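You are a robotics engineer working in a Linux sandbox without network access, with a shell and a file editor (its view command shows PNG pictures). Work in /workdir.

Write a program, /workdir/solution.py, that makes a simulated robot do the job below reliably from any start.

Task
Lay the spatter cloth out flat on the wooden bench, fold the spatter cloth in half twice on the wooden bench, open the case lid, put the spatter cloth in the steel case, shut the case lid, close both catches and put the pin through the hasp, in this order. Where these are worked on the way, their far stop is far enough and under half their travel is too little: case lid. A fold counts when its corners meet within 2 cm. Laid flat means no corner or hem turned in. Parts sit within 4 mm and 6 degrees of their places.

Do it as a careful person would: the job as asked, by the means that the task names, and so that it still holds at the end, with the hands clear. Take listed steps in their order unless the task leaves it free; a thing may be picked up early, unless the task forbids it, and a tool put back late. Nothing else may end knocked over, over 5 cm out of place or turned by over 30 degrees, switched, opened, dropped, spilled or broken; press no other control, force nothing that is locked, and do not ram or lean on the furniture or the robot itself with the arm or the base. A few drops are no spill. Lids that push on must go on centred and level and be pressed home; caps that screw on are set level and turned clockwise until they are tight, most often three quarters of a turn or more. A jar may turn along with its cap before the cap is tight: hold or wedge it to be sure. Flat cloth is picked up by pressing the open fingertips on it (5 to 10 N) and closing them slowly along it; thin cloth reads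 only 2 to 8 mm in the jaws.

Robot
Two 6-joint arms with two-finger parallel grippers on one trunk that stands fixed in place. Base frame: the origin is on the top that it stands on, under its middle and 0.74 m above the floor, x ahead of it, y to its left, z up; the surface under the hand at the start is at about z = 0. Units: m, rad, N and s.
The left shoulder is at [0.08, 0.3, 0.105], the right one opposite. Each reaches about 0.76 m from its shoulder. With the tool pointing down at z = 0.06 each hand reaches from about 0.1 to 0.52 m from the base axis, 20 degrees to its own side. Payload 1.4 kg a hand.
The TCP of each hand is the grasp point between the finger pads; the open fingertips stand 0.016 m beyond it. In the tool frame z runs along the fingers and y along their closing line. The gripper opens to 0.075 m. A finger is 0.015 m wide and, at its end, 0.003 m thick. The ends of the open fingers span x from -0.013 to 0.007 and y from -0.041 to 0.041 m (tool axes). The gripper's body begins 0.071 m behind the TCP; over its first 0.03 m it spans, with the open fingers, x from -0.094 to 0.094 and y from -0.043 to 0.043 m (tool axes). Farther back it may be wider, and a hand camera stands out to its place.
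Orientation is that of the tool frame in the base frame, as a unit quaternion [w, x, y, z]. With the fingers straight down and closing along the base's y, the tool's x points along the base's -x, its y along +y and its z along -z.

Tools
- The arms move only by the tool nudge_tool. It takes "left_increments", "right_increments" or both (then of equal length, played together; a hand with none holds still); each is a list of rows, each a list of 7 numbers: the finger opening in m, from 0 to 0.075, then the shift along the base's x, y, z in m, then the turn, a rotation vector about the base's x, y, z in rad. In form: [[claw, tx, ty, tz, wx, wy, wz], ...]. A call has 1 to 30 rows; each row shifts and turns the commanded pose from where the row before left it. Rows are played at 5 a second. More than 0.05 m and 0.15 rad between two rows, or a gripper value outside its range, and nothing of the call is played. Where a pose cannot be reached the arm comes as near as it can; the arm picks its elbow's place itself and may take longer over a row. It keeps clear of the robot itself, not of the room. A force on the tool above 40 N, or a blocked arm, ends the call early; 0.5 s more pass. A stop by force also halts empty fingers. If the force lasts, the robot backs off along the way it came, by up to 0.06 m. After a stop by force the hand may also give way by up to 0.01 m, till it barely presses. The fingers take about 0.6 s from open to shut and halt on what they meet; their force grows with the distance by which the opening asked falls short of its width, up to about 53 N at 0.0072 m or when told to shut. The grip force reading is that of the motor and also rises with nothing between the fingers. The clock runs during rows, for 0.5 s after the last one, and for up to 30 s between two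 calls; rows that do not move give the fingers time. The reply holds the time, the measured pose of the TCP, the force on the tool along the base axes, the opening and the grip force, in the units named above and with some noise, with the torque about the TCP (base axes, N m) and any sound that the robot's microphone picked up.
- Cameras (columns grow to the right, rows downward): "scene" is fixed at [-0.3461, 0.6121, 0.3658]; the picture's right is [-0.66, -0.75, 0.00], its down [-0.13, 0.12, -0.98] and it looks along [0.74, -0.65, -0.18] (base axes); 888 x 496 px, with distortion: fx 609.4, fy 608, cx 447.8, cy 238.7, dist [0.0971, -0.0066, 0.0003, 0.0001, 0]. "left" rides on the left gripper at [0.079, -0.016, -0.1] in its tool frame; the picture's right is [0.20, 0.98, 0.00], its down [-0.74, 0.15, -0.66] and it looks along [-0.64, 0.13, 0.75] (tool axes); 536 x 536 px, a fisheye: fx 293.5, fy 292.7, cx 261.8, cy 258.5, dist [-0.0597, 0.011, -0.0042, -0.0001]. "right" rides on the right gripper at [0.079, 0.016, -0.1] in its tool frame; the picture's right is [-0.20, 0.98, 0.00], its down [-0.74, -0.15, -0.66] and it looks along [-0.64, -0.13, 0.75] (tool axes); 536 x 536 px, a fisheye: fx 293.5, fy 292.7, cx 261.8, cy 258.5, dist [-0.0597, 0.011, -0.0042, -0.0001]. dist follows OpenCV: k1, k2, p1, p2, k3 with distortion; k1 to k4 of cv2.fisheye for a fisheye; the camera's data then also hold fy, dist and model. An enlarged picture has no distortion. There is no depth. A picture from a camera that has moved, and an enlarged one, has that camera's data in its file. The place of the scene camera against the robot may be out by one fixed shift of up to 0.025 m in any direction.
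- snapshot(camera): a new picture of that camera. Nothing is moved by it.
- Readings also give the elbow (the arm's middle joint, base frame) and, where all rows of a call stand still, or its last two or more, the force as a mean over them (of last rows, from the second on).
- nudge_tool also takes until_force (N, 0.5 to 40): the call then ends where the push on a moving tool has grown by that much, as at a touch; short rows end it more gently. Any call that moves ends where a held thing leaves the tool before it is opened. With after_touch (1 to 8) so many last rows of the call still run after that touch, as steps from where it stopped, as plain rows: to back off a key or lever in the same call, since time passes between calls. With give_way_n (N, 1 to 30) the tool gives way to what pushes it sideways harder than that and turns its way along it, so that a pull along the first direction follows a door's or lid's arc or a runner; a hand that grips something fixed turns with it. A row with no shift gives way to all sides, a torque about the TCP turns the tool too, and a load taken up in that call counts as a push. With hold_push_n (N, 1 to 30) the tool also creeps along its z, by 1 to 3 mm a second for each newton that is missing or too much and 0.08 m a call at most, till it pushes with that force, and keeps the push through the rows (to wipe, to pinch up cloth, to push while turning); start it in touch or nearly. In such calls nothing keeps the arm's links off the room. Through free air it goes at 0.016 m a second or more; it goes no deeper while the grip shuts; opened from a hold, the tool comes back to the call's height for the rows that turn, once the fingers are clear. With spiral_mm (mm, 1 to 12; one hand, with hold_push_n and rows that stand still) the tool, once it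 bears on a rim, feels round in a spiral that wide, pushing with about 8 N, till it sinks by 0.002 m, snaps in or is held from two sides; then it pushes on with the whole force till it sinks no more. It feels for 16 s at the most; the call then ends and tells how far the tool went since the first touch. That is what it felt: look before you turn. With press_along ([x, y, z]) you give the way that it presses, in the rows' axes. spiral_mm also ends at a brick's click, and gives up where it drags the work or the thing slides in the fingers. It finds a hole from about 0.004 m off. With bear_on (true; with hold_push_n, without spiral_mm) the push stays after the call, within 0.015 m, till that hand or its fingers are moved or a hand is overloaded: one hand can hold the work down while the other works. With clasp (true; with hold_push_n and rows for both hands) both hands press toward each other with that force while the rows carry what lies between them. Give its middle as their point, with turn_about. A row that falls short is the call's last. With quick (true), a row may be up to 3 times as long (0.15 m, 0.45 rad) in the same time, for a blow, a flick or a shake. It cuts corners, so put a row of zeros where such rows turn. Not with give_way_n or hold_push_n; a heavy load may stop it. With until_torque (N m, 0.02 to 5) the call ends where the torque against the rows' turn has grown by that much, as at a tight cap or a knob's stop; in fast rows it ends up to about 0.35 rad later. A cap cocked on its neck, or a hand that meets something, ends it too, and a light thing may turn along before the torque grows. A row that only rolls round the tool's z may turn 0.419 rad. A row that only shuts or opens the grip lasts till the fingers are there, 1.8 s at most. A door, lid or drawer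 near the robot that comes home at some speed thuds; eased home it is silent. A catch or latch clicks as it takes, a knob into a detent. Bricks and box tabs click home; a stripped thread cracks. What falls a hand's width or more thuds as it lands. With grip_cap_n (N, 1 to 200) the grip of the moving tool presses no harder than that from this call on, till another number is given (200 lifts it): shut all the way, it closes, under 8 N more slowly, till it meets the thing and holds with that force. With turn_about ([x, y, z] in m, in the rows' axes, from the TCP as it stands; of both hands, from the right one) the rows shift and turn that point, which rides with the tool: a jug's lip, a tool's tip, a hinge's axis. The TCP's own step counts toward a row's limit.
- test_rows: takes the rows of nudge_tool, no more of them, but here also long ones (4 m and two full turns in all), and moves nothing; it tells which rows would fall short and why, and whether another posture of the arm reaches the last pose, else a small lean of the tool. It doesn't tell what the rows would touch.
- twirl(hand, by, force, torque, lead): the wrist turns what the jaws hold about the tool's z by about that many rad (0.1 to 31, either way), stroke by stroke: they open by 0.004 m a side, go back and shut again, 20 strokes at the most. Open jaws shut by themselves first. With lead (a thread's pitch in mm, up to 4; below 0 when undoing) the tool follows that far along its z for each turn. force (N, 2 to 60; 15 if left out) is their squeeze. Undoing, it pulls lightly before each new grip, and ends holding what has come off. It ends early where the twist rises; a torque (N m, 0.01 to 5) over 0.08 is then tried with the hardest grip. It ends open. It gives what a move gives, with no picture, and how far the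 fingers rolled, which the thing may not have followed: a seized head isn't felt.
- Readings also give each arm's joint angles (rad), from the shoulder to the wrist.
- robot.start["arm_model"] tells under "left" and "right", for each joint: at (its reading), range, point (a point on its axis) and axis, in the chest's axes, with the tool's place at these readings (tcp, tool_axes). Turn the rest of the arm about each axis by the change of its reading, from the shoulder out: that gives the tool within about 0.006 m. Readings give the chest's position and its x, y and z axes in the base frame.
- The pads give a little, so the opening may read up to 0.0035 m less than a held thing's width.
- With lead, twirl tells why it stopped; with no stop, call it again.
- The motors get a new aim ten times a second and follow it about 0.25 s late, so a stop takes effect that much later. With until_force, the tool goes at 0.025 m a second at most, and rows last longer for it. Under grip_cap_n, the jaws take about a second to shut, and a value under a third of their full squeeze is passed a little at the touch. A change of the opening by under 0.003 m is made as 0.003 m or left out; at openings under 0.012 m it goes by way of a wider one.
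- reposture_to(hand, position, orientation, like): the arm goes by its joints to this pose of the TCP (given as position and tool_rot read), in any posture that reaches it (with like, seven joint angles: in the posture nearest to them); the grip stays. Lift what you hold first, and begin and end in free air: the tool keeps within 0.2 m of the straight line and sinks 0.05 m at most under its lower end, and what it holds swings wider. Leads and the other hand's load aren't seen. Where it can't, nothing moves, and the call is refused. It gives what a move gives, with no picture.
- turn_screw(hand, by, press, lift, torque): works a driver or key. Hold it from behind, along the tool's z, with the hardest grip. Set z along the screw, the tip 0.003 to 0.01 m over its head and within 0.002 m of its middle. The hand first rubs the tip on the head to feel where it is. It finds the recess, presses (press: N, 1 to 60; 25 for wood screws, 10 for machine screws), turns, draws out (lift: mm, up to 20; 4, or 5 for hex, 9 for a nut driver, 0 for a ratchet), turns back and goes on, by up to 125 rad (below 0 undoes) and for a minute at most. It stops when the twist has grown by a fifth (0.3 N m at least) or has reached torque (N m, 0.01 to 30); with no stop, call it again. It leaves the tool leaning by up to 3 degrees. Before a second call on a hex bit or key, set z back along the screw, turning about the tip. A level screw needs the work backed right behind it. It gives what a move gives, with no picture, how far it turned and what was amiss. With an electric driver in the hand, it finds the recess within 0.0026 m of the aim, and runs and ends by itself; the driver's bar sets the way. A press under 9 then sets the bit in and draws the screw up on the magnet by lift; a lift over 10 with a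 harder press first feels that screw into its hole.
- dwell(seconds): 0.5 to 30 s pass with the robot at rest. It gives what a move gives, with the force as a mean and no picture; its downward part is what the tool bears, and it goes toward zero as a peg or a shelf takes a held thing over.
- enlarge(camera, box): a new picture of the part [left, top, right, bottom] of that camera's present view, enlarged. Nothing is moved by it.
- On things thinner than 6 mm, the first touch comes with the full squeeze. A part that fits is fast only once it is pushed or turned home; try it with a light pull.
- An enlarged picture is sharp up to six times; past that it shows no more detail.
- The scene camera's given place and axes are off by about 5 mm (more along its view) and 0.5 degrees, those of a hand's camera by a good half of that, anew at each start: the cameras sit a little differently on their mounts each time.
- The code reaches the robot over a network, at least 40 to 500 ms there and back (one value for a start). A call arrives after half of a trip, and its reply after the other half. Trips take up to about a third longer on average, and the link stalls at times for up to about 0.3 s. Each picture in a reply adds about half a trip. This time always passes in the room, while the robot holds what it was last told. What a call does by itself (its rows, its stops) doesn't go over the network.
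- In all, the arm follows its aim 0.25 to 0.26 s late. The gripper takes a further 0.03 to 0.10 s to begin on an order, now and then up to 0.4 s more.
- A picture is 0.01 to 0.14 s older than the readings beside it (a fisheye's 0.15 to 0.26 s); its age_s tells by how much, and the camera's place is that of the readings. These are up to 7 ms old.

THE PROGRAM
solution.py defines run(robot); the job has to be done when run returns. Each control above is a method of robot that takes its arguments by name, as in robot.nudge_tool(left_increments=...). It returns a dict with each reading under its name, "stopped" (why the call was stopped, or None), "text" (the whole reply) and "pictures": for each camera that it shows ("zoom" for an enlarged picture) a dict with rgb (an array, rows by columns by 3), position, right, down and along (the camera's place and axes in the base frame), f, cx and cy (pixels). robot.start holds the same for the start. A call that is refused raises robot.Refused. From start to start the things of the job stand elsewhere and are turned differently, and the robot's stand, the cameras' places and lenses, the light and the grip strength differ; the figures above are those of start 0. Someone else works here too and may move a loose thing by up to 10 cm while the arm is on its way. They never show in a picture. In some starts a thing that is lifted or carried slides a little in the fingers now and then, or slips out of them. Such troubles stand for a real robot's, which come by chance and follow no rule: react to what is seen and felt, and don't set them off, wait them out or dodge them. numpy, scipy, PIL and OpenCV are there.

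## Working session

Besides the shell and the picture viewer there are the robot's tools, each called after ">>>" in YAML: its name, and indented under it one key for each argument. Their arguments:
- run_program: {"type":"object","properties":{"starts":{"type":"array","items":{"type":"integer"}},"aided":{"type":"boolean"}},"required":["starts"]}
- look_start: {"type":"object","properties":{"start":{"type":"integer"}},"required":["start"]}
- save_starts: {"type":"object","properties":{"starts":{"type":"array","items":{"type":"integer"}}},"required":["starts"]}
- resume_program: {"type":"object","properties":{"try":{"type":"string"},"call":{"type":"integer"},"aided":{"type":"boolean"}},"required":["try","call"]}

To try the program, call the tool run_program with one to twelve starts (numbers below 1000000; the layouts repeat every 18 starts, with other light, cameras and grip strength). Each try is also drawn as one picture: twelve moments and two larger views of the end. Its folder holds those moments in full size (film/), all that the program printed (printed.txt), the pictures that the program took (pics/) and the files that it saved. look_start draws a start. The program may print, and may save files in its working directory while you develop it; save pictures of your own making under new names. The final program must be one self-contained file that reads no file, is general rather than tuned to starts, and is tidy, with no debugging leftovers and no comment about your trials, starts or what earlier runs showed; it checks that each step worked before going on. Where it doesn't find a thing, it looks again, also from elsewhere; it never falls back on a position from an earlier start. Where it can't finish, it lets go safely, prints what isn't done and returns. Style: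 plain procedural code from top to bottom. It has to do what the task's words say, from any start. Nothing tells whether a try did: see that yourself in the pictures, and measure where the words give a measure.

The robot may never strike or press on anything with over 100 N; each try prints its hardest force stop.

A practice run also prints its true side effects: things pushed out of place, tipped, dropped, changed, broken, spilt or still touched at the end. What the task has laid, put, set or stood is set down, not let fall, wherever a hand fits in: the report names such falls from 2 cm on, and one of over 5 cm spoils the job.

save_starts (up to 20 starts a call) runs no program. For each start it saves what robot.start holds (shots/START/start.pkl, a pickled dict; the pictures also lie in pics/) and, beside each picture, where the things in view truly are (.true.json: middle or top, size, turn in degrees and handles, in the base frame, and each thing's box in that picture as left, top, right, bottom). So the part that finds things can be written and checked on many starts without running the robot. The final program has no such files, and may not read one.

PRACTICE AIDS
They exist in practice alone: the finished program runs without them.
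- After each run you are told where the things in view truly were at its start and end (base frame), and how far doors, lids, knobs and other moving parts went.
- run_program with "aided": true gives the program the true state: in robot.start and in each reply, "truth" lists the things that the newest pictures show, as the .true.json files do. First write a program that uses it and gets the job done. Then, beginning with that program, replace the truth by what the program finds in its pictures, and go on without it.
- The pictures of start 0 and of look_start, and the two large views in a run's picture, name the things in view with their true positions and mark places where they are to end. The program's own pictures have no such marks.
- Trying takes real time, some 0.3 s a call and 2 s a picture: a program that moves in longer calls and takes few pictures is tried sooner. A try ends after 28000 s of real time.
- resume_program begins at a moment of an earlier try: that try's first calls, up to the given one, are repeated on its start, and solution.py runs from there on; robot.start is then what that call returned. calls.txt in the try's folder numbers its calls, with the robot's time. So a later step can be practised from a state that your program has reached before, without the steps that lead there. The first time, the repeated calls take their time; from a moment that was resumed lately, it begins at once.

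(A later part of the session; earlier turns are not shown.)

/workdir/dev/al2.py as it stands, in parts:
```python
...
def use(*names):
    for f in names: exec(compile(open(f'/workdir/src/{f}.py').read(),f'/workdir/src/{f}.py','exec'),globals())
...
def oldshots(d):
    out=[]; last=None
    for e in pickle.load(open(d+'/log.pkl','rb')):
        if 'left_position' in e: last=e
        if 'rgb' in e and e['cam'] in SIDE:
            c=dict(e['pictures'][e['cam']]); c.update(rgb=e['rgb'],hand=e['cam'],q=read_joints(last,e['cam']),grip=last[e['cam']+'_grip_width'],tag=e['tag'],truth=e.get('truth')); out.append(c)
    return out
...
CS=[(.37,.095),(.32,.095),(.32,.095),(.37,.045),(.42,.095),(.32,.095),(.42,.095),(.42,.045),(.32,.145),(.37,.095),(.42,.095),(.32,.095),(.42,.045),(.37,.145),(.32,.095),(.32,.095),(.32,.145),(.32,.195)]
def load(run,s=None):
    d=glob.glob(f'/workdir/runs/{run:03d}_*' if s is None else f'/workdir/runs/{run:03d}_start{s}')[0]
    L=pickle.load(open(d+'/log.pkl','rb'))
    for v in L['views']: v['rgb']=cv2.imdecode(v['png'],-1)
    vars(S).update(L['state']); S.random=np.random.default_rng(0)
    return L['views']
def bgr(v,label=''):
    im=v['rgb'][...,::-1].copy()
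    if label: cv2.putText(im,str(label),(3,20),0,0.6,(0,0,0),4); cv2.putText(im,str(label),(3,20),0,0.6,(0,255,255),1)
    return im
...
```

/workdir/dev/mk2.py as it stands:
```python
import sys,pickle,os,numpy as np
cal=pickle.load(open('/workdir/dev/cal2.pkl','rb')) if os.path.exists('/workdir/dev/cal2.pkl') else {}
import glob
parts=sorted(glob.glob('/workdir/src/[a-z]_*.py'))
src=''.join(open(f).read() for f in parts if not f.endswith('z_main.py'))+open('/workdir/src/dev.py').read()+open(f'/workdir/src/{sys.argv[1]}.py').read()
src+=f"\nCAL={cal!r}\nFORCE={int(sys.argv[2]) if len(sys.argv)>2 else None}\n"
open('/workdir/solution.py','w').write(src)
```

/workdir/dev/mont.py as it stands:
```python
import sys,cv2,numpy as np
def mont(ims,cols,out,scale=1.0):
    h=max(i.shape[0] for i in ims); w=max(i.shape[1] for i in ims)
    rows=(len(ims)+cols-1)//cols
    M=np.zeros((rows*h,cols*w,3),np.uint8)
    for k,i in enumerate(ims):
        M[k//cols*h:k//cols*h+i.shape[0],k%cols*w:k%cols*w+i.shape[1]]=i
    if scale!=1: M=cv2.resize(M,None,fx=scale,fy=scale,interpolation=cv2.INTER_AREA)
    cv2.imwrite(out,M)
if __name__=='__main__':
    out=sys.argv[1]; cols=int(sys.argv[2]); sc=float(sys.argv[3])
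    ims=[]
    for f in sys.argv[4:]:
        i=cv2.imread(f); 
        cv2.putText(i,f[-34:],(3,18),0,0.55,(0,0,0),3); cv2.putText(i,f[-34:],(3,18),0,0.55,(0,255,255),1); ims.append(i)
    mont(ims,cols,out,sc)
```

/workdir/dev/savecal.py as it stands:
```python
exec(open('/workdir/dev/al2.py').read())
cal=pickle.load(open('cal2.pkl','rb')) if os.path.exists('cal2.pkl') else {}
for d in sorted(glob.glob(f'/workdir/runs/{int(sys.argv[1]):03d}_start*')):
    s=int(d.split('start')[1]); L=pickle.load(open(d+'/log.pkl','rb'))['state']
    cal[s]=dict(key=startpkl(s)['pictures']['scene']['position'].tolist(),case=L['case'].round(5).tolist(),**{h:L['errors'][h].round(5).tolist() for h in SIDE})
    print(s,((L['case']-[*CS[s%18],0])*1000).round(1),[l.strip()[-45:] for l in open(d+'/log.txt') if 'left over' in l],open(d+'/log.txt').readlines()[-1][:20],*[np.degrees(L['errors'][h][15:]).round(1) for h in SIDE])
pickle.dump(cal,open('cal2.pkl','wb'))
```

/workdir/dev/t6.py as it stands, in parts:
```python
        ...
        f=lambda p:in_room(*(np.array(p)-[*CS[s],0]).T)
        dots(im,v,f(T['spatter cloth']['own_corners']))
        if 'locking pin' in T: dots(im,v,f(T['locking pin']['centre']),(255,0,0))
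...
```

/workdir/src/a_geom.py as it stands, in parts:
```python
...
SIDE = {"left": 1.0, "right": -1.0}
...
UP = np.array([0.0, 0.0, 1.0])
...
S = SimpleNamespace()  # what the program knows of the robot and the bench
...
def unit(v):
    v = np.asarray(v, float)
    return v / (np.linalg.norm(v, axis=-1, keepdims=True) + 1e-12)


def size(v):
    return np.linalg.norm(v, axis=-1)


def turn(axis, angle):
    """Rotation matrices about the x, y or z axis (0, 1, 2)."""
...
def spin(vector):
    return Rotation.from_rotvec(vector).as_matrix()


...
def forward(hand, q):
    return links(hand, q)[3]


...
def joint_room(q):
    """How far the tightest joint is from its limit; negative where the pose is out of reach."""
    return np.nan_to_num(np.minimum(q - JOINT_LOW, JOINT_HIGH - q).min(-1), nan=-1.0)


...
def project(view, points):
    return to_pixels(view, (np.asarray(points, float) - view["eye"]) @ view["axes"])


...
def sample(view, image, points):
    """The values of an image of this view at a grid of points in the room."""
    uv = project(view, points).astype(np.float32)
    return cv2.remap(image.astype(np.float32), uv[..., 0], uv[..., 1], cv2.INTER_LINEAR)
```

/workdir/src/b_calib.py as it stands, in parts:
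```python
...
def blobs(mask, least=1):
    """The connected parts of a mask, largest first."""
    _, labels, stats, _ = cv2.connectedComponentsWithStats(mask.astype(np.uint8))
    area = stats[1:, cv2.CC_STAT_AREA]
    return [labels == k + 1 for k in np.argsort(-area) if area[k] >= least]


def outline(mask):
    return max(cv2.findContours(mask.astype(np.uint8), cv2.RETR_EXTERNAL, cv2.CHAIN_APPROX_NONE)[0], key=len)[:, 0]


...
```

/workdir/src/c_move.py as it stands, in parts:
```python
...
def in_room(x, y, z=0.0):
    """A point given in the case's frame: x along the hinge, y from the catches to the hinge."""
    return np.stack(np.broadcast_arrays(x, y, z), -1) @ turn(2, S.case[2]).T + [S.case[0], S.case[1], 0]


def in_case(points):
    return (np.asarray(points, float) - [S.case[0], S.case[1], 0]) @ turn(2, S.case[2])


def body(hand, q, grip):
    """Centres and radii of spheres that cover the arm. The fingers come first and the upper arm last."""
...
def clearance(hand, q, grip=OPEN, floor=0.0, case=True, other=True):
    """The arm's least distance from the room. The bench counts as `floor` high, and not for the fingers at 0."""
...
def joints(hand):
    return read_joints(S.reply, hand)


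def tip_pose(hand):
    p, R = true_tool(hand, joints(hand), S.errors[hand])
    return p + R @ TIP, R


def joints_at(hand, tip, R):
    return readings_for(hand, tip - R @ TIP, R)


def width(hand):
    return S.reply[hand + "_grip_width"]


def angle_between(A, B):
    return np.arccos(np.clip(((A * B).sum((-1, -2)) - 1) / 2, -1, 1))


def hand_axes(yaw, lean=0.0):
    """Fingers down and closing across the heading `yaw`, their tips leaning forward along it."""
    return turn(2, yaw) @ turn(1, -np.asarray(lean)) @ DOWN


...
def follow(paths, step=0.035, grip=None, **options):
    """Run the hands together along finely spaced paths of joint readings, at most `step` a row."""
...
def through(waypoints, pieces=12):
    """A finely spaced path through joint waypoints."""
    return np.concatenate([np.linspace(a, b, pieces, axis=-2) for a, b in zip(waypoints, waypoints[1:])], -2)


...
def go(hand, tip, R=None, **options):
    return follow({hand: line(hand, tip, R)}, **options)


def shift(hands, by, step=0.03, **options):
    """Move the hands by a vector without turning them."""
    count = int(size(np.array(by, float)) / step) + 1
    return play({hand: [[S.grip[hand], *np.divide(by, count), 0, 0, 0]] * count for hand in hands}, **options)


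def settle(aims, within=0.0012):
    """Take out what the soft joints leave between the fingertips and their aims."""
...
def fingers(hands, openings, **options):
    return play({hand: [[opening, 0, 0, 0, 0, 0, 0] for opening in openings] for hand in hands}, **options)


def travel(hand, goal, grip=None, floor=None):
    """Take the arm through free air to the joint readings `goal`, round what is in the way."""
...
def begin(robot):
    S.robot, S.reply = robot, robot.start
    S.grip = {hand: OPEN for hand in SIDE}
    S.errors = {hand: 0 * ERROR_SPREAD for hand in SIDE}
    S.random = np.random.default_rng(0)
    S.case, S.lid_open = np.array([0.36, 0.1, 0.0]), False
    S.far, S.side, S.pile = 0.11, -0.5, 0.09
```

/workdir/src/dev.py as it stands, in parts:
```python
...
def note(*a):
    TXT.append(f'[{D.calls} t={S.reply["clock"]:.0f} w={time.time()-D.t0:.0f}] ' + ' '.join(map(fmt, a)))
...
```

View /workdir/dev/a.png

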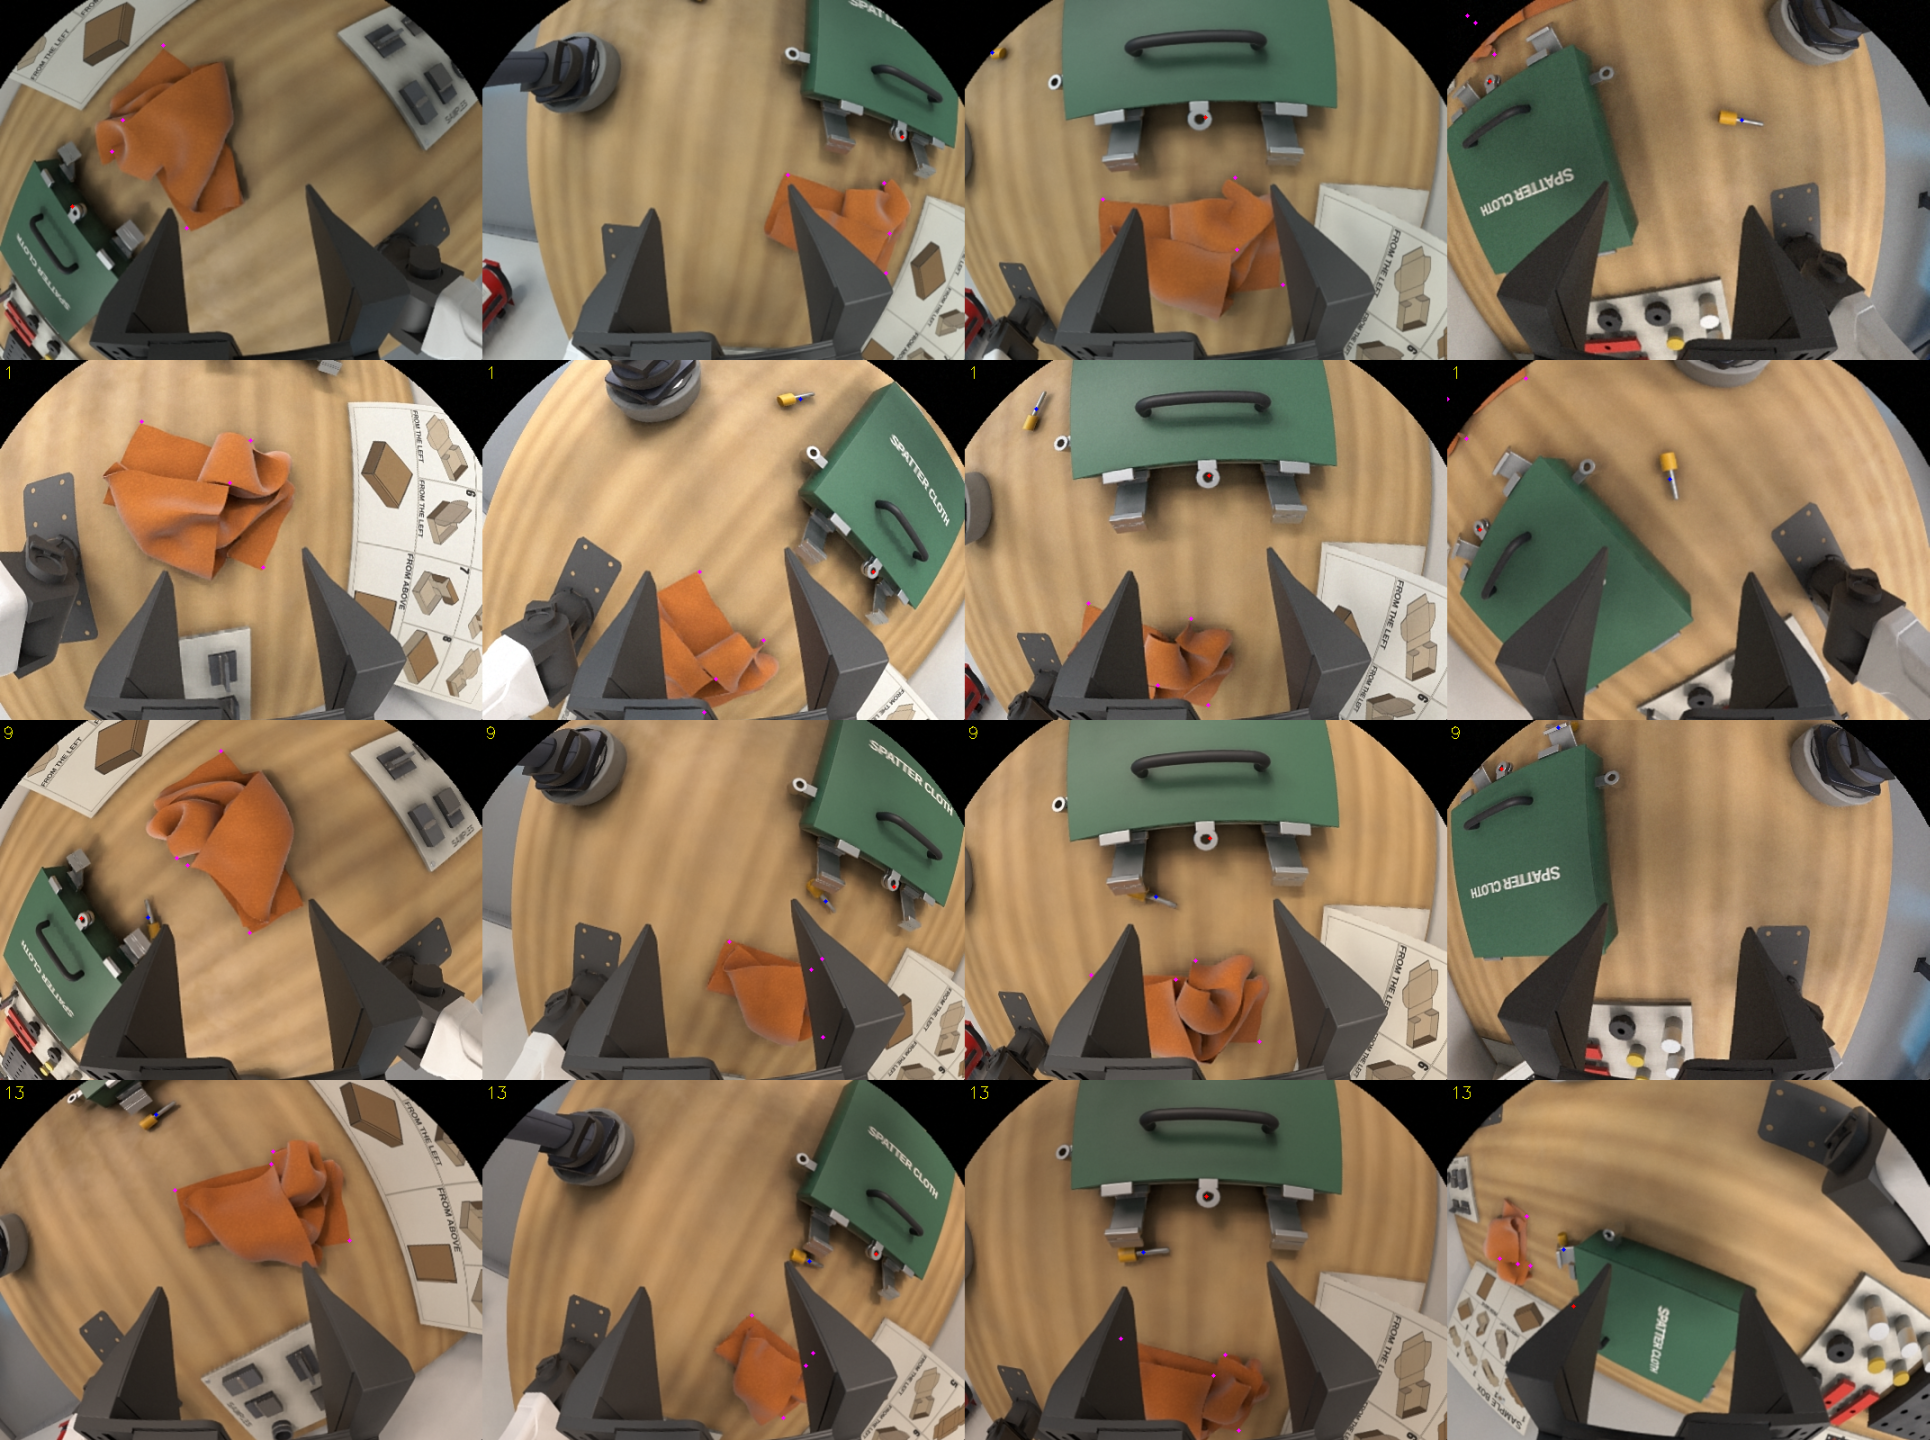

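```bash
cd /workdir/dev
cat > t7.py <<'EOF'
exec(open('/workdir/dev/al2.py').read())
ims=[]
for s in (0,2,7):
    V=oldshots(f'/workdir/runs/007_start{s}')
    V=[v for v in V if v['hand']=='right']
    for v in V[:6]: ims.append(cv2.resize(bgr(v)[110:340,150:380],None,fx=1.35,fy=1.35))
mont(ims,6,'a.png')
EOF
python t7.py; grep -E "press|close|lift" ../runs/007_start7/log.txt | cut -c1-330
```

```text
[11 t=14 w=27] press right at [0.3284, -0.187, 0.0138] lag [1.7, 0.3, -5.9] F [-0.3, -0.8, 5.5] w 0.0351 0 
[12 t=14 w=29] look right pressed [[0.448, -0.232, 0.002], [0.417, -0.383, 0.001], [0.419, -0.332, 0.055], [0.312, -0.164, 0.001]] 0.28 0.056
[13 t=17 w=39] close right at [0.3276, -0.1855, 0.0135] lag [0.7, 2.0, -6.4] F [-0.5, -0.5, 7.6] w 0.002 37.7 
[15 t=19 w=48] lift right at [0.3248, -0.1867, 0.0433] lag [-1.8, 0.3, -22.8] F [-0.2, -0.7, -1.4] w 0.002 37.8 
[16 t=19 w=50] look right lift [[0.464, -0.223, 0.001], [0.417, -0.383, 0.001], [0.416, -0.327, 0.05], [0.315, -0.162, 0.046]] 0.3 0.05
[17 t=22 w=62] lift right at [0.3697, -0.2853, 0.1369] lag [-0.9, -0.6, -19.2] F [0.5, 0.8, -1.5] w 0.002 37.6 
[18 t=22 w=64] look right lift [[0.462, -0.23, 0.001], [0.417, -0.383, 0.001], [0.427, -0.345, 0.003], [0.344, -0.284, 0.136]] 0.18 0.139
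[20 t=25 w=75] lift right at [0.3594, -0.2849, 0.2912] lag [0.1, -0.1, -20.9] F [-0.1, -0.4, 0.4] w 0.002 38 
[22 t=28 w=89] lift right at [0.3554, -0.2867, 0.4304] lag [0.6, -1.4, -25.5] F [0.2, -0.6, -1.1] w 0.002 37.9 
```

View /workdir/dev/a.png

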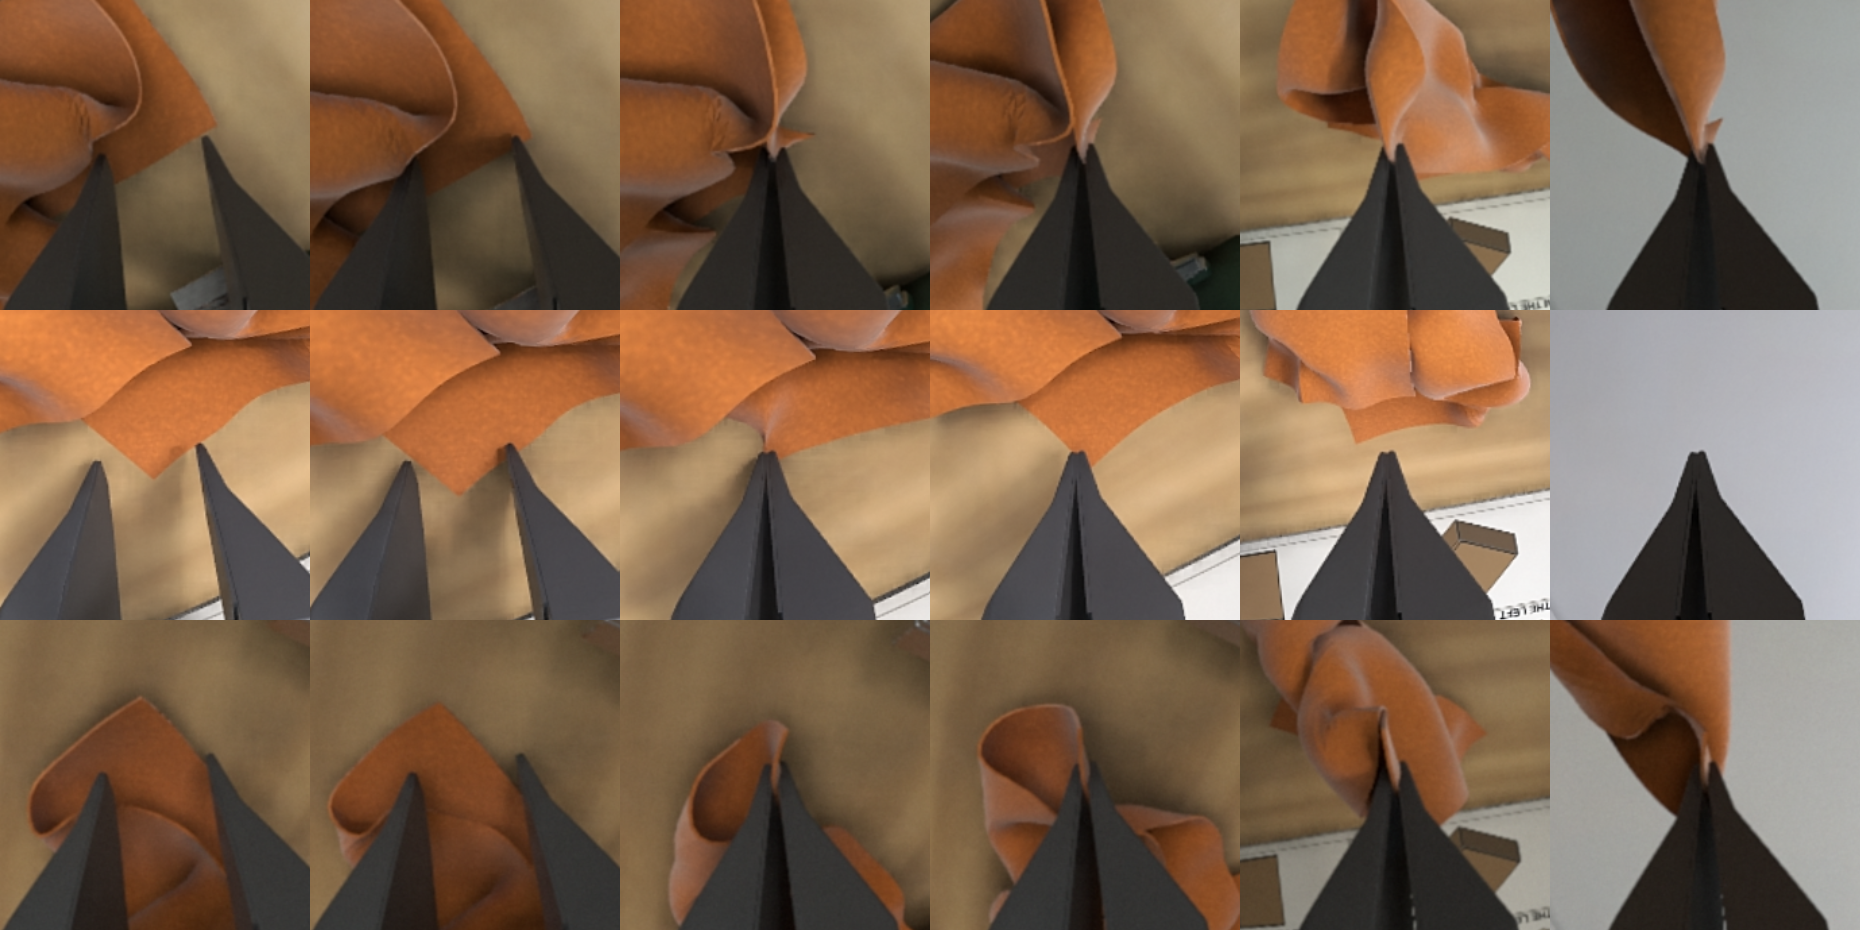

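```bash
cd /workdir/src; cat > d_hold.py <<'EOF'


# ---------------------------------------------------------------- taking and carrying

def heading(v):
    return np.arctan2(v[..., 1], v[..., 0])


def level(angle):
    """The level unit vector with this heading."""
    return np.stack([np.cos(angle), np.sin(angle), 0 * angle], -1)


def wrap(angle, period=2 * np.pi):
    return (angle + period / 2) % period - period / 2


def strain(hand, q, grip, want=0.015, **room):
    """A cost that is nil where the arm has room in its joints and round it, and passes 1 where it has too little."""
    return (np.maximum(0.16 - joint_room(q), 0) / 0.09) ** 4 + (
        np.maximum(want - clearance(hand, q, grip, **room), 0) / (want - 0.004)) ** 4


def stance(hand, point, closing, grip, firmness=1.0, **room):
    """The best tool axes with both fingertips level at a point, closing near the heading `closing`, and their cost."""
    yaw, lean = (a.ravel() for a in np.meshgrid(closing + np.radians(np.arange(0, 360, 5)), np.arange(-0.1, 0.8, 0.05)))
    R = hand_axes(yaw, lean)
    cost = lean ** 2 + firmness * wrap(yaw + np.pi / 2 - closing, np.pi) ** 2
    for rise in (0, 0.05):
        q = joints_at(hand, point + rise * UP, R)
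        cost = cost + strain(hand, q, grip, **room) + 0.015 * (q[:, 4:] ** 2).sum(1)
    return R[np.argmin(cost)], cost.min()


def pinch(hand, point, R, opening=0.03):
    """Press the open fingertips on the cloth and close them along it. True if cloth is then held."""
    travel(hand, joints_at(hand, point + 0.05 * UP, R), grip=opening)
    go(hand, point + 0.012 * UP, R, step=0.02)
    settle({hand: point + 0.009 * UP})
    shift([hand], -0.012 * UP)
    fingers([hand], [opening] * 3, hold_push_n=7, press_along=[0, 0, -1])
    fingers([hand], [*np.linspace(opening, 0, 9), 0], hold_push_n=7, press_along=[0, 0, -1])
    S.held[hand] = R
    return holds(hand)


def holds(hand):
    return width(hand) > 0.0008


def ease(hand, height=0.012):
    """Take the push off the bench."""
    aim = tip_pose(hand)[0] * [1, 1, 0] + height * UP
    shift([hand], (0.012 + height) * UP)
    settle({hand: aim}, 0.004)


def plan_carry(hand, route, turned=0.0):
    """Joint readings that take the fingertips along a route, the tool kept as nearly as held as the arm allows."""
    start, R = tip_pose(hand)
    points = through([start, *route], 6)
    path = [joints(hand)]
    for share, point in zip(np.linspace(0, 1, len(points))[1:], points[1:]):
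        wish = turn(2, turned * share) @ S.held[hand]
        for spread in (0.3, 0.1, 0.03):
            tries = spin(np.linspace(0, spread, 120)[:, None] * S.random.normal(size=(120, 3))) @ R
            q = joints_at(hand, point, tries)
            cost = angle_between(tries, wish) ** 2 + 2 * size(q - path[-1]) ** 2 + strain(hand, q, 0, 0.02, other=False)
            best = np.argmin(np.nan_to_num(cost, nan=1e9))
            R = tries[best]
        path.append(q[best])
    return np.array(path)


def carry(routes, turned=0.0, step=0.02, **options):
    """Take what the hands hold along their routes, turning it about the vertical on the way."""
    paths = {hand: plan_carry(hand, route, turned) for hand, route in routes.items()}
    for hand, path in paths.items():  # dev
        note("carry", hand, "room", joint_room(path).min(), "clear", clearance(hand, path, 0, other=False).min(), "jump", abs(np.diff(path, axis=0)).max(), "off wish", angle_between(forward(hand, path)[1], S.held[hand]).max())  # dev
    for hand in routes:
        S.held[hand] = turn(2, turned) @ S.held[hand]
    return follow({hand: through(path, 4) for hand, path in paths.items()}, step, **options)
EOF
sed -i 's/    S.far, S.side, S.pile = 0.11, -0.5, 0.09/    S.far, S.side, S.pile, S.held = 0.115, -0.5, 0.09, {}/' c_move.py
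cd ../dev; cat > t8.py <<'EOF'
exec(open('/workdir/dev/al2.py').read()); use('b_calib','c_move','d_hold')
S.errors={h:np.zeros(17) for h in SIDE}; S.lid_open=False; S.far,S.side=0.12,-0.51
for C in ((.42,.045),(.32,.095),(.32,.195)):
  S.case=np.r_[C,0]
  for h in SIDE:
    print(C,h)
    for x in np.arange(C[0]+.11,.11,-.04):
        row=''
        for y in np.arange(-.18,-.51,-.03)[:(6 if h=='left' else 99)]:
            R,c=stance(h,np.array([x,C[1]+y,0.002]),0,0.03,firmness=0,other=False)
            row+=f'{np.degrees(np.arccos(-R[2,2])):3.0f}/{c:3.1f} ' if c<1.5 else '   -    '
        print(f'{x:.2f}',row)
EOF
python t8.py
```

```text
(0.42, 0.045) left
0.53    -       -       -       -       -       -    
0.49    -       -       -       -       -       -    
0.45    -     43/1.3    -       -       -       -    
0.41    -     32/0.4  37/0.4  43/0.6    -       -    
0.37    -     29/0.3  32/0.3  37/0.4  43/0.6    -    
0.33  20/1.1  23/0.2  29/0.3  34/0.4  40/0.5  43/0.7 
0.29  14/0.1  20/0.1  23/0.2  29/0.3  34/0.4  40/0.5 
0.25  11/0.0  14/0.1  20/0.1  26/0.2  32/0.3  37/0.4 
0.21   9/0.0  11/0.0  17/0.1  23/0.2  32/0.3  37/0.4 
0.17   6/0.0  11/0.0  17/0.1  23/0.2  29/0.3  34/0.4 
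0.13   6/0.0   9/0.0  14/0.1  20/0.1  26/0.2  34/0.4 
(0.42, 0.045) right
0.53  26/0.4  26/0.3  26/0.3  26/0.3  26/0.3  26/0.3  26/0.3  26/0.3  26/0.3  26/0.3    -       -    
0.49   6/0.7   6/0.1   6/0.0   3/0.0   9/0.0   9/0.0   9/0.0   9/0.0   3/0.0   9/0.0   6/0.1    -    
0.45   6/0.7   0/0.0   0/0.0   0/0.0   0/0.0   0/0.0   0/0.0   0/0.0   0/0.0   0/0.0   0/0.0    -    
0.41   6/0.7   0/0.0   0/0.0   0/0.0   0/0.0   0/0.0   0/0.0   0/0.0   0/0.0   0/0.0   0/0.0    -    
0.37   6/0.7   0/0.0   0/0.0   0/0.0   0/0.0   0/0.0   0/0.0   0/0.0   0/0.0   0/0.0   0/0.0    -    
0.33  34/0.4   0/0.0   0/0.0   0/0.0   0/0.0   0/0.0   0/0.0   0/0.0   0/0.0   0/0.0   3/0.0    -    
0.29  11/0.0   3/0.0   0/0.0   0/0.0   0/0.0   0/0.0   0/0.0   0/0.0   0/0.0   0/0.0   3/0.0    -    
0.25   3/0.0   0/0.0   0/0.0   0/0.0   0/0.0   0/0.0   0/0.0   0/0.0   0/0.0   0/0.0   3/0.0    -    
0.21   0/0.0   0/0.0   0/0.0   0/0.0   0/0.0   0/0.0   0/0.0   0/0.0   0/0.0   0/0.0   3/0.0    -    
0.17   0/0.0   0/0.0   0/0.0   0/0.0   0/0.0   0/0.0   0/0.0   0/0.0   0/0.0   0/0.0   3/0.1    -    
0.13   0/0.0   0/0.0   0/0.0   0/0.0   3/0.0   6/1.3   6/1.3   3/0.0   0/0.0   3/0.0   3/0.1    -    
(0.32, 0.095) left
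0.43  26/0.4  34/0.5  43/0.7  43/0.9    -       -    
0.39    -     20/0.2  26/0.2  32/0.3  37/0.4  40/0.5 
0.35    -     17/0.1  20/0.1  26/0.2  32/0.3  37/0.4 
0.31   6/0.9  11/0.0  17/0.1  23/0.2  29/0.3  34/0.4 
0.27   3/0.8   9/0.0  14/0.1  20/0.1  26/0.2  32/0.3 
0.23   0/0.0   6/0.0  11/0.0  14/0.1  23/0.2  29/0.3 
0.19   0/0.0   3/0.0   9/0.0  14/0.1  20/0.1  26/0.2 
0.15   0/0.0   3/0.0   6/0.0  11/0.0  17/0.1  23/0.2 
(0.32, 0.095) right
0.43  26/0.4  26/0.3  26/0.3  26/0.3  26/0.3  26/0.3  26/0.3  26/0.3  26/0.3  26/0.3    -       -    
0.39  43/1.1   6/0.1   3/0.0   3/0.0   3/0.0   3/0.0   9/0.0   9/0.0   9/0.0   9/0.0   3/0.0    -    
0.35  43/1.1   0/0.0   0/0.0   0/0.0   0/0.0   0/0.0   0/0.0   0/0.0   0/0.0   0/0.0   0/0.0    -    
0.31  43/1.1   0/0.0   0/0.0   0/0.0   0/0.0   0/0.0   0/0.0   0/0.0   0/0.0   0/0.0   0/0.0    -    
0.27  43/1.1   0/0.0   0/0.0   0/0.0   0/0.0   0/0.0   0/0.0   0/0.0   0/0.0   0/0.0   3/0.0    -    
0.23  34/0.4   0/0.0   0/0.0   0/0.0   0/0.0   0/0.0   0/0.0   0/0.0   0/0.0   0/0.0   3/0.0    -    
0.19   9/0.0   3/0.0   0/0.0   0/0.0   0/0.0   0/0.0   0/0.0   0/0.0   0/0.0   3/0.0   3/0.0    -    
0.15   3/0.0   0/0.0   0/0.0   0/0.0   0/0.0   0/0.0   0/0.0   0/0.0   0/0.0   3/0.0   3/0.0    -    
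(0.32, 0.195) left
0.43  26/0.3  26/0.3  26/0.4  26/0.4  32/0.4  40/0.6 
0.39   3/0.8   9/0.0  11/0.0  14/0.1  20/0.1  23/0.2 
0.35   3/0.7   3/0.0   6/0.0   9/0.0  14/0.1  20/0.1 
0.31   6/0.6   0/0.0   3/0.0   6/0.0  11/0.0  14/0.1 
0.27   6/0.6   0/0.0   0/0.0   3/0.0   9/0.0  11/0.0 
0.23   0/0.0   0/0.0   0/0.0   3/0.0   6/0.0   9/0.0 
0.19   0/0.0   0/0.0   0/0.0   0/0.0   3/0.0   6/0.0 
0.15   0/0.0   0/0.0   0/0.0   0/0.0   3/0.0   6/0.0 
(0.32, 0.195) right
0.43  26/0.4  26/0.3  26/0.3  26/0.3  26/0.3  26/0.3  26/0.3  26/0.3  26/0.3  26/0.3    -       -    
0.39  43/1.1  11/0.1   3/0.0   0/0.0   0/0.0   0/0.0   0/0.0   3/0.0   3/0.0   3/0.0   3/0.0    -    
0.35  43/1.1   0/0.0   0/0.0   0/0.0   0/0.0   0/0.0   0/0.0   0/0.0   0/0.0   0/0.0   0/0.0    -    
0.31  43/1.1   0/0.0   0/0.0   0/0.0   0/0.0   0/0.0   0/0.0   0/0.0   0/0.0   0/0.0   0/0.0    -    
0.27  43/1.1   0/0.0   0/0.0   0/0.0   0/0.0   0/0.0   0/0.0   0/0.0   0/0.0   0/0.0   0/0.0    -    
0.23  34/0.4  11/0.0   0/0.0   0/0.0   0/0.0   0/0.0   0/0.0   0/0.0   0/0.0   0/0.0   0/0.0    -    
0.19   9/0.0   3/0.0   0/0.0   0/0.0   0/0.0   0/0.0   0/0.0   0/0.0   0/0.0   0/0.0   0/0.0    -    
0.15   3/0.0   0/0.0   0/0.0   0/0.0   0/0.0   0/0.0   0/0.0   0/0.0   0/0.0   0/0.0   0/0.0    -    
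```

```bash
cd /workdir/dev; cat > t9.py <<'EOF'
exec(open('/workdir/dev/al2.py').read()); use('b_calib','c_move','d_hold')
ims=[]
for s in (0,1,2,3,4,7,8,9,10,12,13,17):
    V=load(8,s); v=V[-7]
    X,Y=np.meshgrid(np.arange(.14,-.24,-.001),np.arange(-.14,-.52,-.001),indexing='ij')
    o=sample(v,v['rgb'],in_room(X,Y)); f=cv2.GaussianBlur(o,(0,0),1)+3
    r=np.log(f[...,0]/f[...,1]); b=np.log(f[...,1]/f[...,2])
    wood=r[(r<0.35)&(r>0.1)&(b>0.2)]; m=r>np.median(wood)+0.2
    print(s,'wood',np.percentile(wood,[5,50,95]).round(2),'cloth',np.percentile(r[m],[5,50,95]).round(2),'b',np.median(b[(r<.35)&(r>.1)]).round(2),np.median(b[m]).round(2),f[m].mean(0).round())
    im=o[...,::-1].astype(np.uint8).copy(); cv2.drawContours(im,[outline(m)],-1,(255,255,255),1)
    for k,c in enumerate(np.array(v['truth']['spatter cloth']['own_corners'])[:,:2]-CS[s]):
        p=(int((-.14-c[1])*1000),int((.14-c[0])*1000)); cv2.circle(im,p,2,(255,0,0),-1); cv2.putText(im,str(k),p,0,0.5,(255,0,0),1)
    cv2.putText(im,str(s),(5,20),0,0.7,(255,255,255),2); ims.append(im)
mont(ims,4,'a.png')
EOF
python t9.py
```

```text
0 wood [0.14 0.18 0.2 ] cloth [0.42 0.53 0.57] b 0.34 0.68 [140.  84.  45.]
1 wood [0.17 0.2  0.23] cloth [0.43 0.53 0.61] b 0.33 0.65 [183. 108.  60.]
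2 wood [0.16 0.19 0.21] cloth [0.43 0.55 0.58] b 0.28 0.63 [142.  83.  47.]
3 wood [0.19 0.24 0.26] cloth [0.46 0.58 0.64] b 0.34 0.65 [118.  67.  37.]
4 wood [0.19 0.23 0.25] cloth [0.47 0.59 0.66] b 0.4 0.76 [132.  74.  37.]
7 wood [0.17 0.21 0.24] cloth [0.45 0.58 0.63] b 0.35 0.73 [120.  68.  35.]
8 wood [0.21 0.23 0.27] cloth [0.48 0.59 0.64] b 0.37 0.69 [180. 101.  54.]
9 wood [0.21 0.24 0.27] cloth [0.48 0.58 0.65] b 0.38 0.7 [167.  94.  49.]
10 wood [0.17 0.19 0.22] cloth [0.44 0.55 0.6 ] b 0.35 0.7 [152.  89.  47.]
12 wood [0.12 0.16 0.19] cloth [0.41 0.52 0.56] b 0.34 0.68 [135.  81.  44.]
13 wood [0.23 0.26 0.29] cloth [0.49 0.61 0.68] b 0.37 0.7 [154.  85.  44.]
17 wood [0.16 0.19 0.22] cloth [0.44 0.55 0.59] b 0.3 0.65 [154.  90.  50.]
```

View /workdir/dev/a.png

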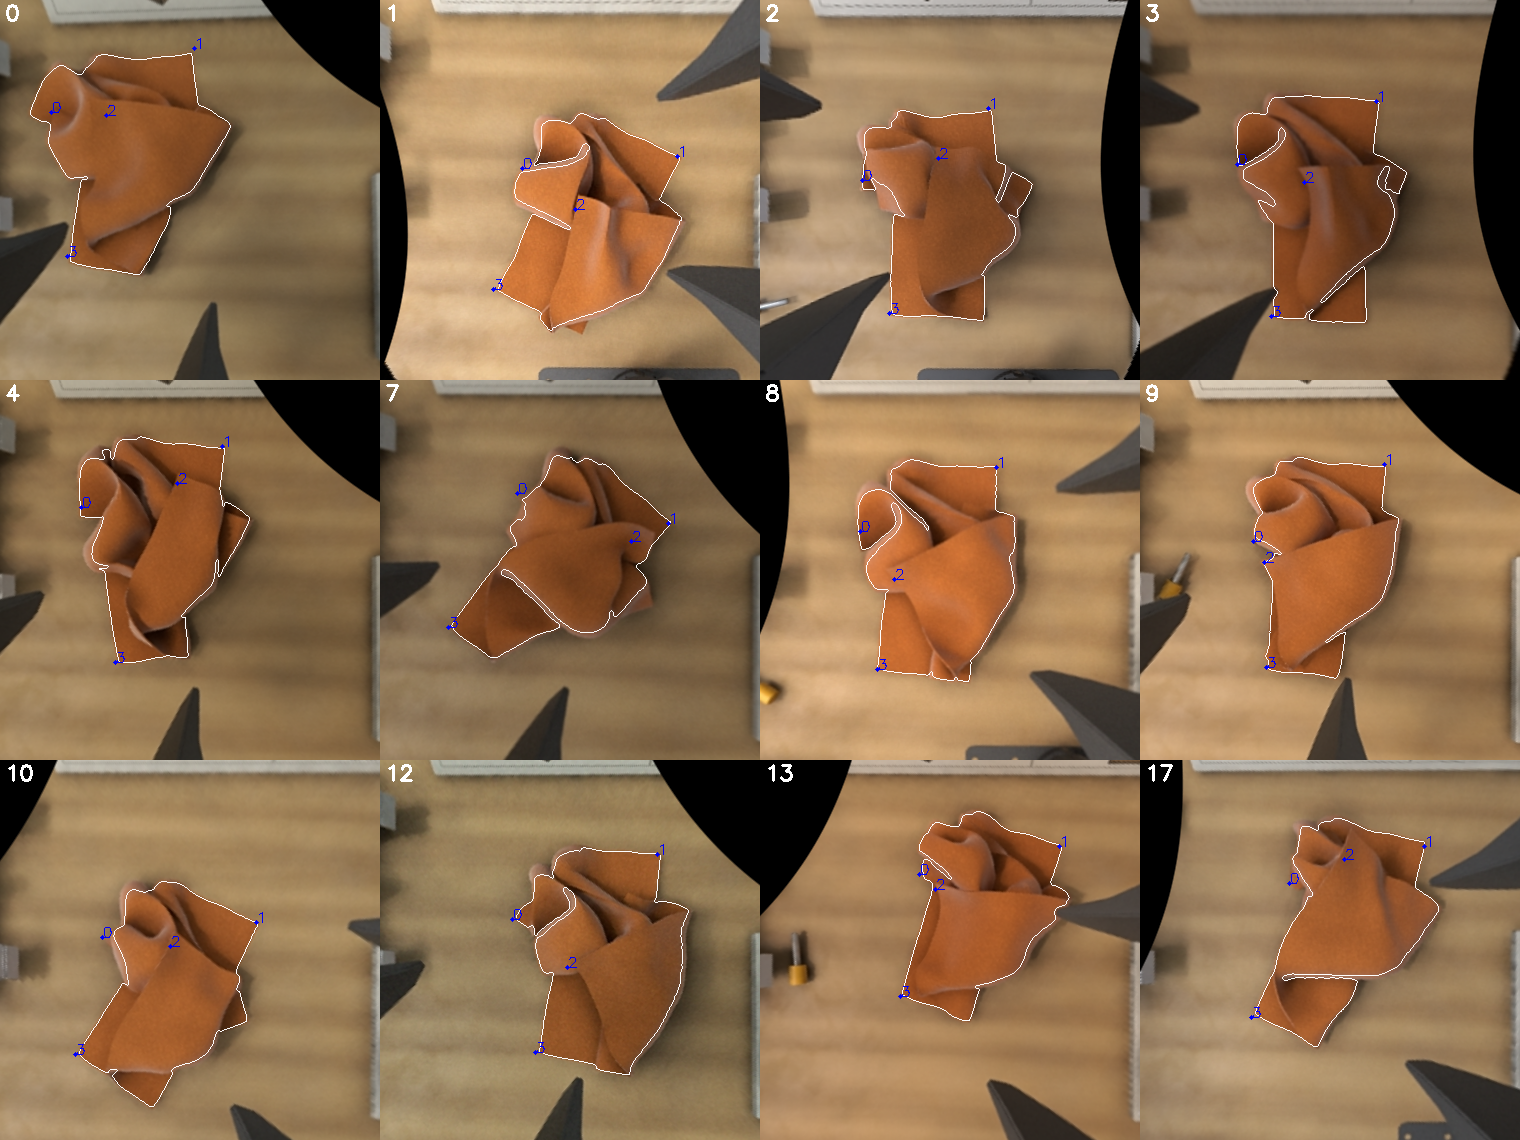

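```bash
cd /workdir/src; cat > e_see.py <<'EOF'


# ---------------------------------------------------------------- seeing the cloth

LONG, SHORT = 0.30, 0.24
CELL = 0.001
MAP_X, MAP_Y = np.arange(-0.40, 0.25, CELL), np.arange(-0.70, 0.0, CELL)  # in the case's frame


def tints(view):
    """How much redder than green, and how much greener than blue, each pixel is; and the same for the wood."""
    rgb = np.log(cv2.GaussianBlur(view["rgb"].astype(np.float32), (0, 0), 0.8) + 3)
    red, yellow = rgb[..., 0] - rgb[..., 1], rgb[..., 1] - rgb[..., 2]
    wood = (red > 0.08) & (red < 0.33) & (yellow > 0.2) & (yellow < 0.55)
    usual = (np.median(red[wood]), np.median(yellow[wood])) if wood.sum() > 3000 else (0.2, 0.35)
    return red - usual[0], yellow - usual[1]


def orangeness(view):
    """About 1 on the cloth and 0 on the wood."""
    red, yellow = tints(view)
    return np.where(red > yellow + 0.4, 0, (red - 0.4 * yellow) / 0.21)


def unhidden(view):
    """The pixels that are inside the lens's circle and not behind the hand's own fingers."""
    mask = np.zeros(view["rgb"].shape[:2], np.uint8)
    cv2.circle(mask, (int(view["cx"]), int(view["cy"])), 272, 1, -1)
    mask[:3] = mask[:, :3] = mask[:, -3:] = mask[355:] = 0
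    centres, radii = body(view["hand"], view["q"], view["grip"])
    around = np.r_[np.eye(3), -np.eye(3)] @ view["axes"].T
    for finger in (slice(0, 12, 2), slice(1, 12, 2)):
        points = centres[finger, None] + around * (radii[finger, None, None] + 0.003)
        cv2.fillConvexPoly(mask, cv2.convexHull(project(view, points.reshape(-1, 3)).astype(np.int32)), 0)
    return mask


def map_points(z=0.001):
    return in_room(MAP_X[:, None], MAP_Y, z)


def from_map(pixels, z=0.001):
    return in_room(MAP_X[0] + CELL * pixels[..., 1], MAP_Y[0] + CELL * pixels[..., 0], z)


def cloth_map(views, z=0.001):
    """The bench cells that the cloth covers in every view that shows them, and whether all its rim was seen."""
    points = map_points(z)
    seen = [sample(view, unhidden(view), points) > 0.99 for view in views]
    orange = np.min([np.where(s, sample(view, orangeness(view), points), 9) for view, s in zip(views, seen)], 0)
    seen = np.any(seen, 0)
    mask = cv2.morphologyEx((seen & (orange > 0.5)).astype(np.uint8), cv2.MORPH_CLOSE, np.ones((5, 5)))
    parts = blobs(mask, 3000)
    if not parts:
        return None, False
    mask = cv2.drawContours(0 * mask, [outline(parts[0])], -1, 1, -1)
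    return mask, bool(seen[cv2.dilate(mask, np.ones((7, 7))) > 0].all())


def corners_of(mask):
    """The sharp, square corners of an outline, each with its two straight edges and how far these run."""
    line = from_map(outline(mask).astype(float))
    run = np.r_[0, np.cumsum(size(np.diff(line[::5], axis=0)))]
    line = np.stack([np.interp(np.arange(0, run[-1], CELL), np.interp(np.arange(len(line)) / 5, np.arange(len(run)), run), c)
                     for c in line.T], -1)
    ahead, behind = unit(np.roll(line, -18, 0) - line), unit(np.roll(line, 18, 0) - line)
    sharp = np.where(np.cross(ahead, behind)[:, 2] < 0, (ahead * behind).sum(1), -1)
    found = []
    for k in np.nonzero((sharp > -0.55) & (sharp >= np.max([np.roll(sharp, s) for s in range(-14, 15)], 0)))[0]:
        edges = []
        for way in (1, -1):
            side = line[(k + way * np.arange(4, 330)) % len(line)]
            for count in (22, 30, 45, 70, 100, 130, 160, 190, 210, 230, 250, 270, 290):
                middle = side[:count].mean(0)
                along = np.linalg.svd(side[:count] - middle, full_matrices=False)[2][0]
                bow = size(np.cross(side[:count] - middle, along)).max()
                if count > 22 and bow > 0.0015 + 0.015 * count * CELL:
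                    break
                if count <= 45:
                    edge = dict(middle=middle, along=along * np.sign(along @ (middle - line[k])), bow=bow)
                edge["run"] = (count + 4) * CELL
            edges.append(edge)
        a, b = edges
        skew = np.arcsin(np.clip(a["along"] @ b["along"], -1, 1))
        if abs(skew) < 0.6:
            gone = np.linalg.lstsq(np.c_[a["along"], -b["along"]], b["middle"] - a["middle"], rcond=None)[0][0]
            point = a["middle"] + gone * a["along"]
            doubt = abs(skew) / 0.2 + size(line - point).min() / 0.004 + (a["bow"] + b["bow"]) / 0.004
            found.append(dict(point=point, edges=edges, inward=unit(a["along"] + b["along"]), doubt=doubt))
    return found
EOF
cd ../dev; cat >> al2.py <<'EOF'
def to_map(P):
    l=in_case(P); return np.stack([(l[...,1]-MAP_Y[0])/CELL,(l[...,0]-MAP_X[0])/CELL],-1)
def topview(v,mask=None,corners=(),label='',s=None,box=(-.26,.16,-.56,-.12)):
    im=sample(v,v['rgb'],map_points())[...,::-1].astype(np.uint8).copy()
    if mask is not None: cv2.drawContours(im,[outline(mask)],-1,(255,255,255),1)
    a=((np.array(box[:2])-MAP_X[0])/CELL).round().astype(int); b=((np.array(box[2:])-MAP_Y[0])/CELL).round().astype(int)
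    im=im[a[0]:a[1],b[0]:b[1]][::-1,::-1].copy()
    px=lambda P:tuple((np.array([b[1]-1,a[1]-1])-to_map(P)).round().astype(int))
    for c in corners:
        for e in c['edges']: cv2.line(im,px(c['point']),px(c['point']+e['along']*e['run']),(0,255,0),1)
        cv2.putText(im,f"{c['doubt']:.1f}",px(c['point']-c['inward']*0.02),0,0.5,(0,0,0),2)
    t=v['truth'].get('spatter cloth')
    if t and s is not None:
        for k,c in enumerate(np.array(t['own_corners'])-[*CS[s%18],0]):
            p=px(in_room(*c)); cv2.circle(im,p,2,(255,0,0),-1); cv2.putText(im,str(k),p,0,0.5,(255,0,0),2)
        label=f"{label} {t['lies_open']} {t['top_z']}"
    cv2.putText(im,str(label),(5,20),0,0.6,(0,0,0),4); cv2.putText(im,str(label),(5,20),0,0.6,(255,255,255),1)
    return im
EOF
cat > t9.py <<'EOF'
exec(open('/workdir/dev/al2.py').read()); use('b_calib','c_move','d_hold','e_see')
ims=[]
for s in (0,1,2,3,4,7,8,9,10,12,13,17):
    V=load(8,s); t=time.time()
    m,whole=cloth_map(V[-7:-5]); cs=corners_of(m)
    ims.append(topview(V[-7],m,cs,f'{s} {whole} {cloth_map(V[-7:-6])[1]}',s))
print(time.time()-t)
v=V[-7]; im=bgr(v); im[unhidden(v)==0]//=2; im[...,2][unhidden(v)==0]+=80; cv2.imwrite('b.png',im)
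mont(ims,4,'a.png',0.9)
EOF
python t9.py
```

```text
0.23351716995239258
```

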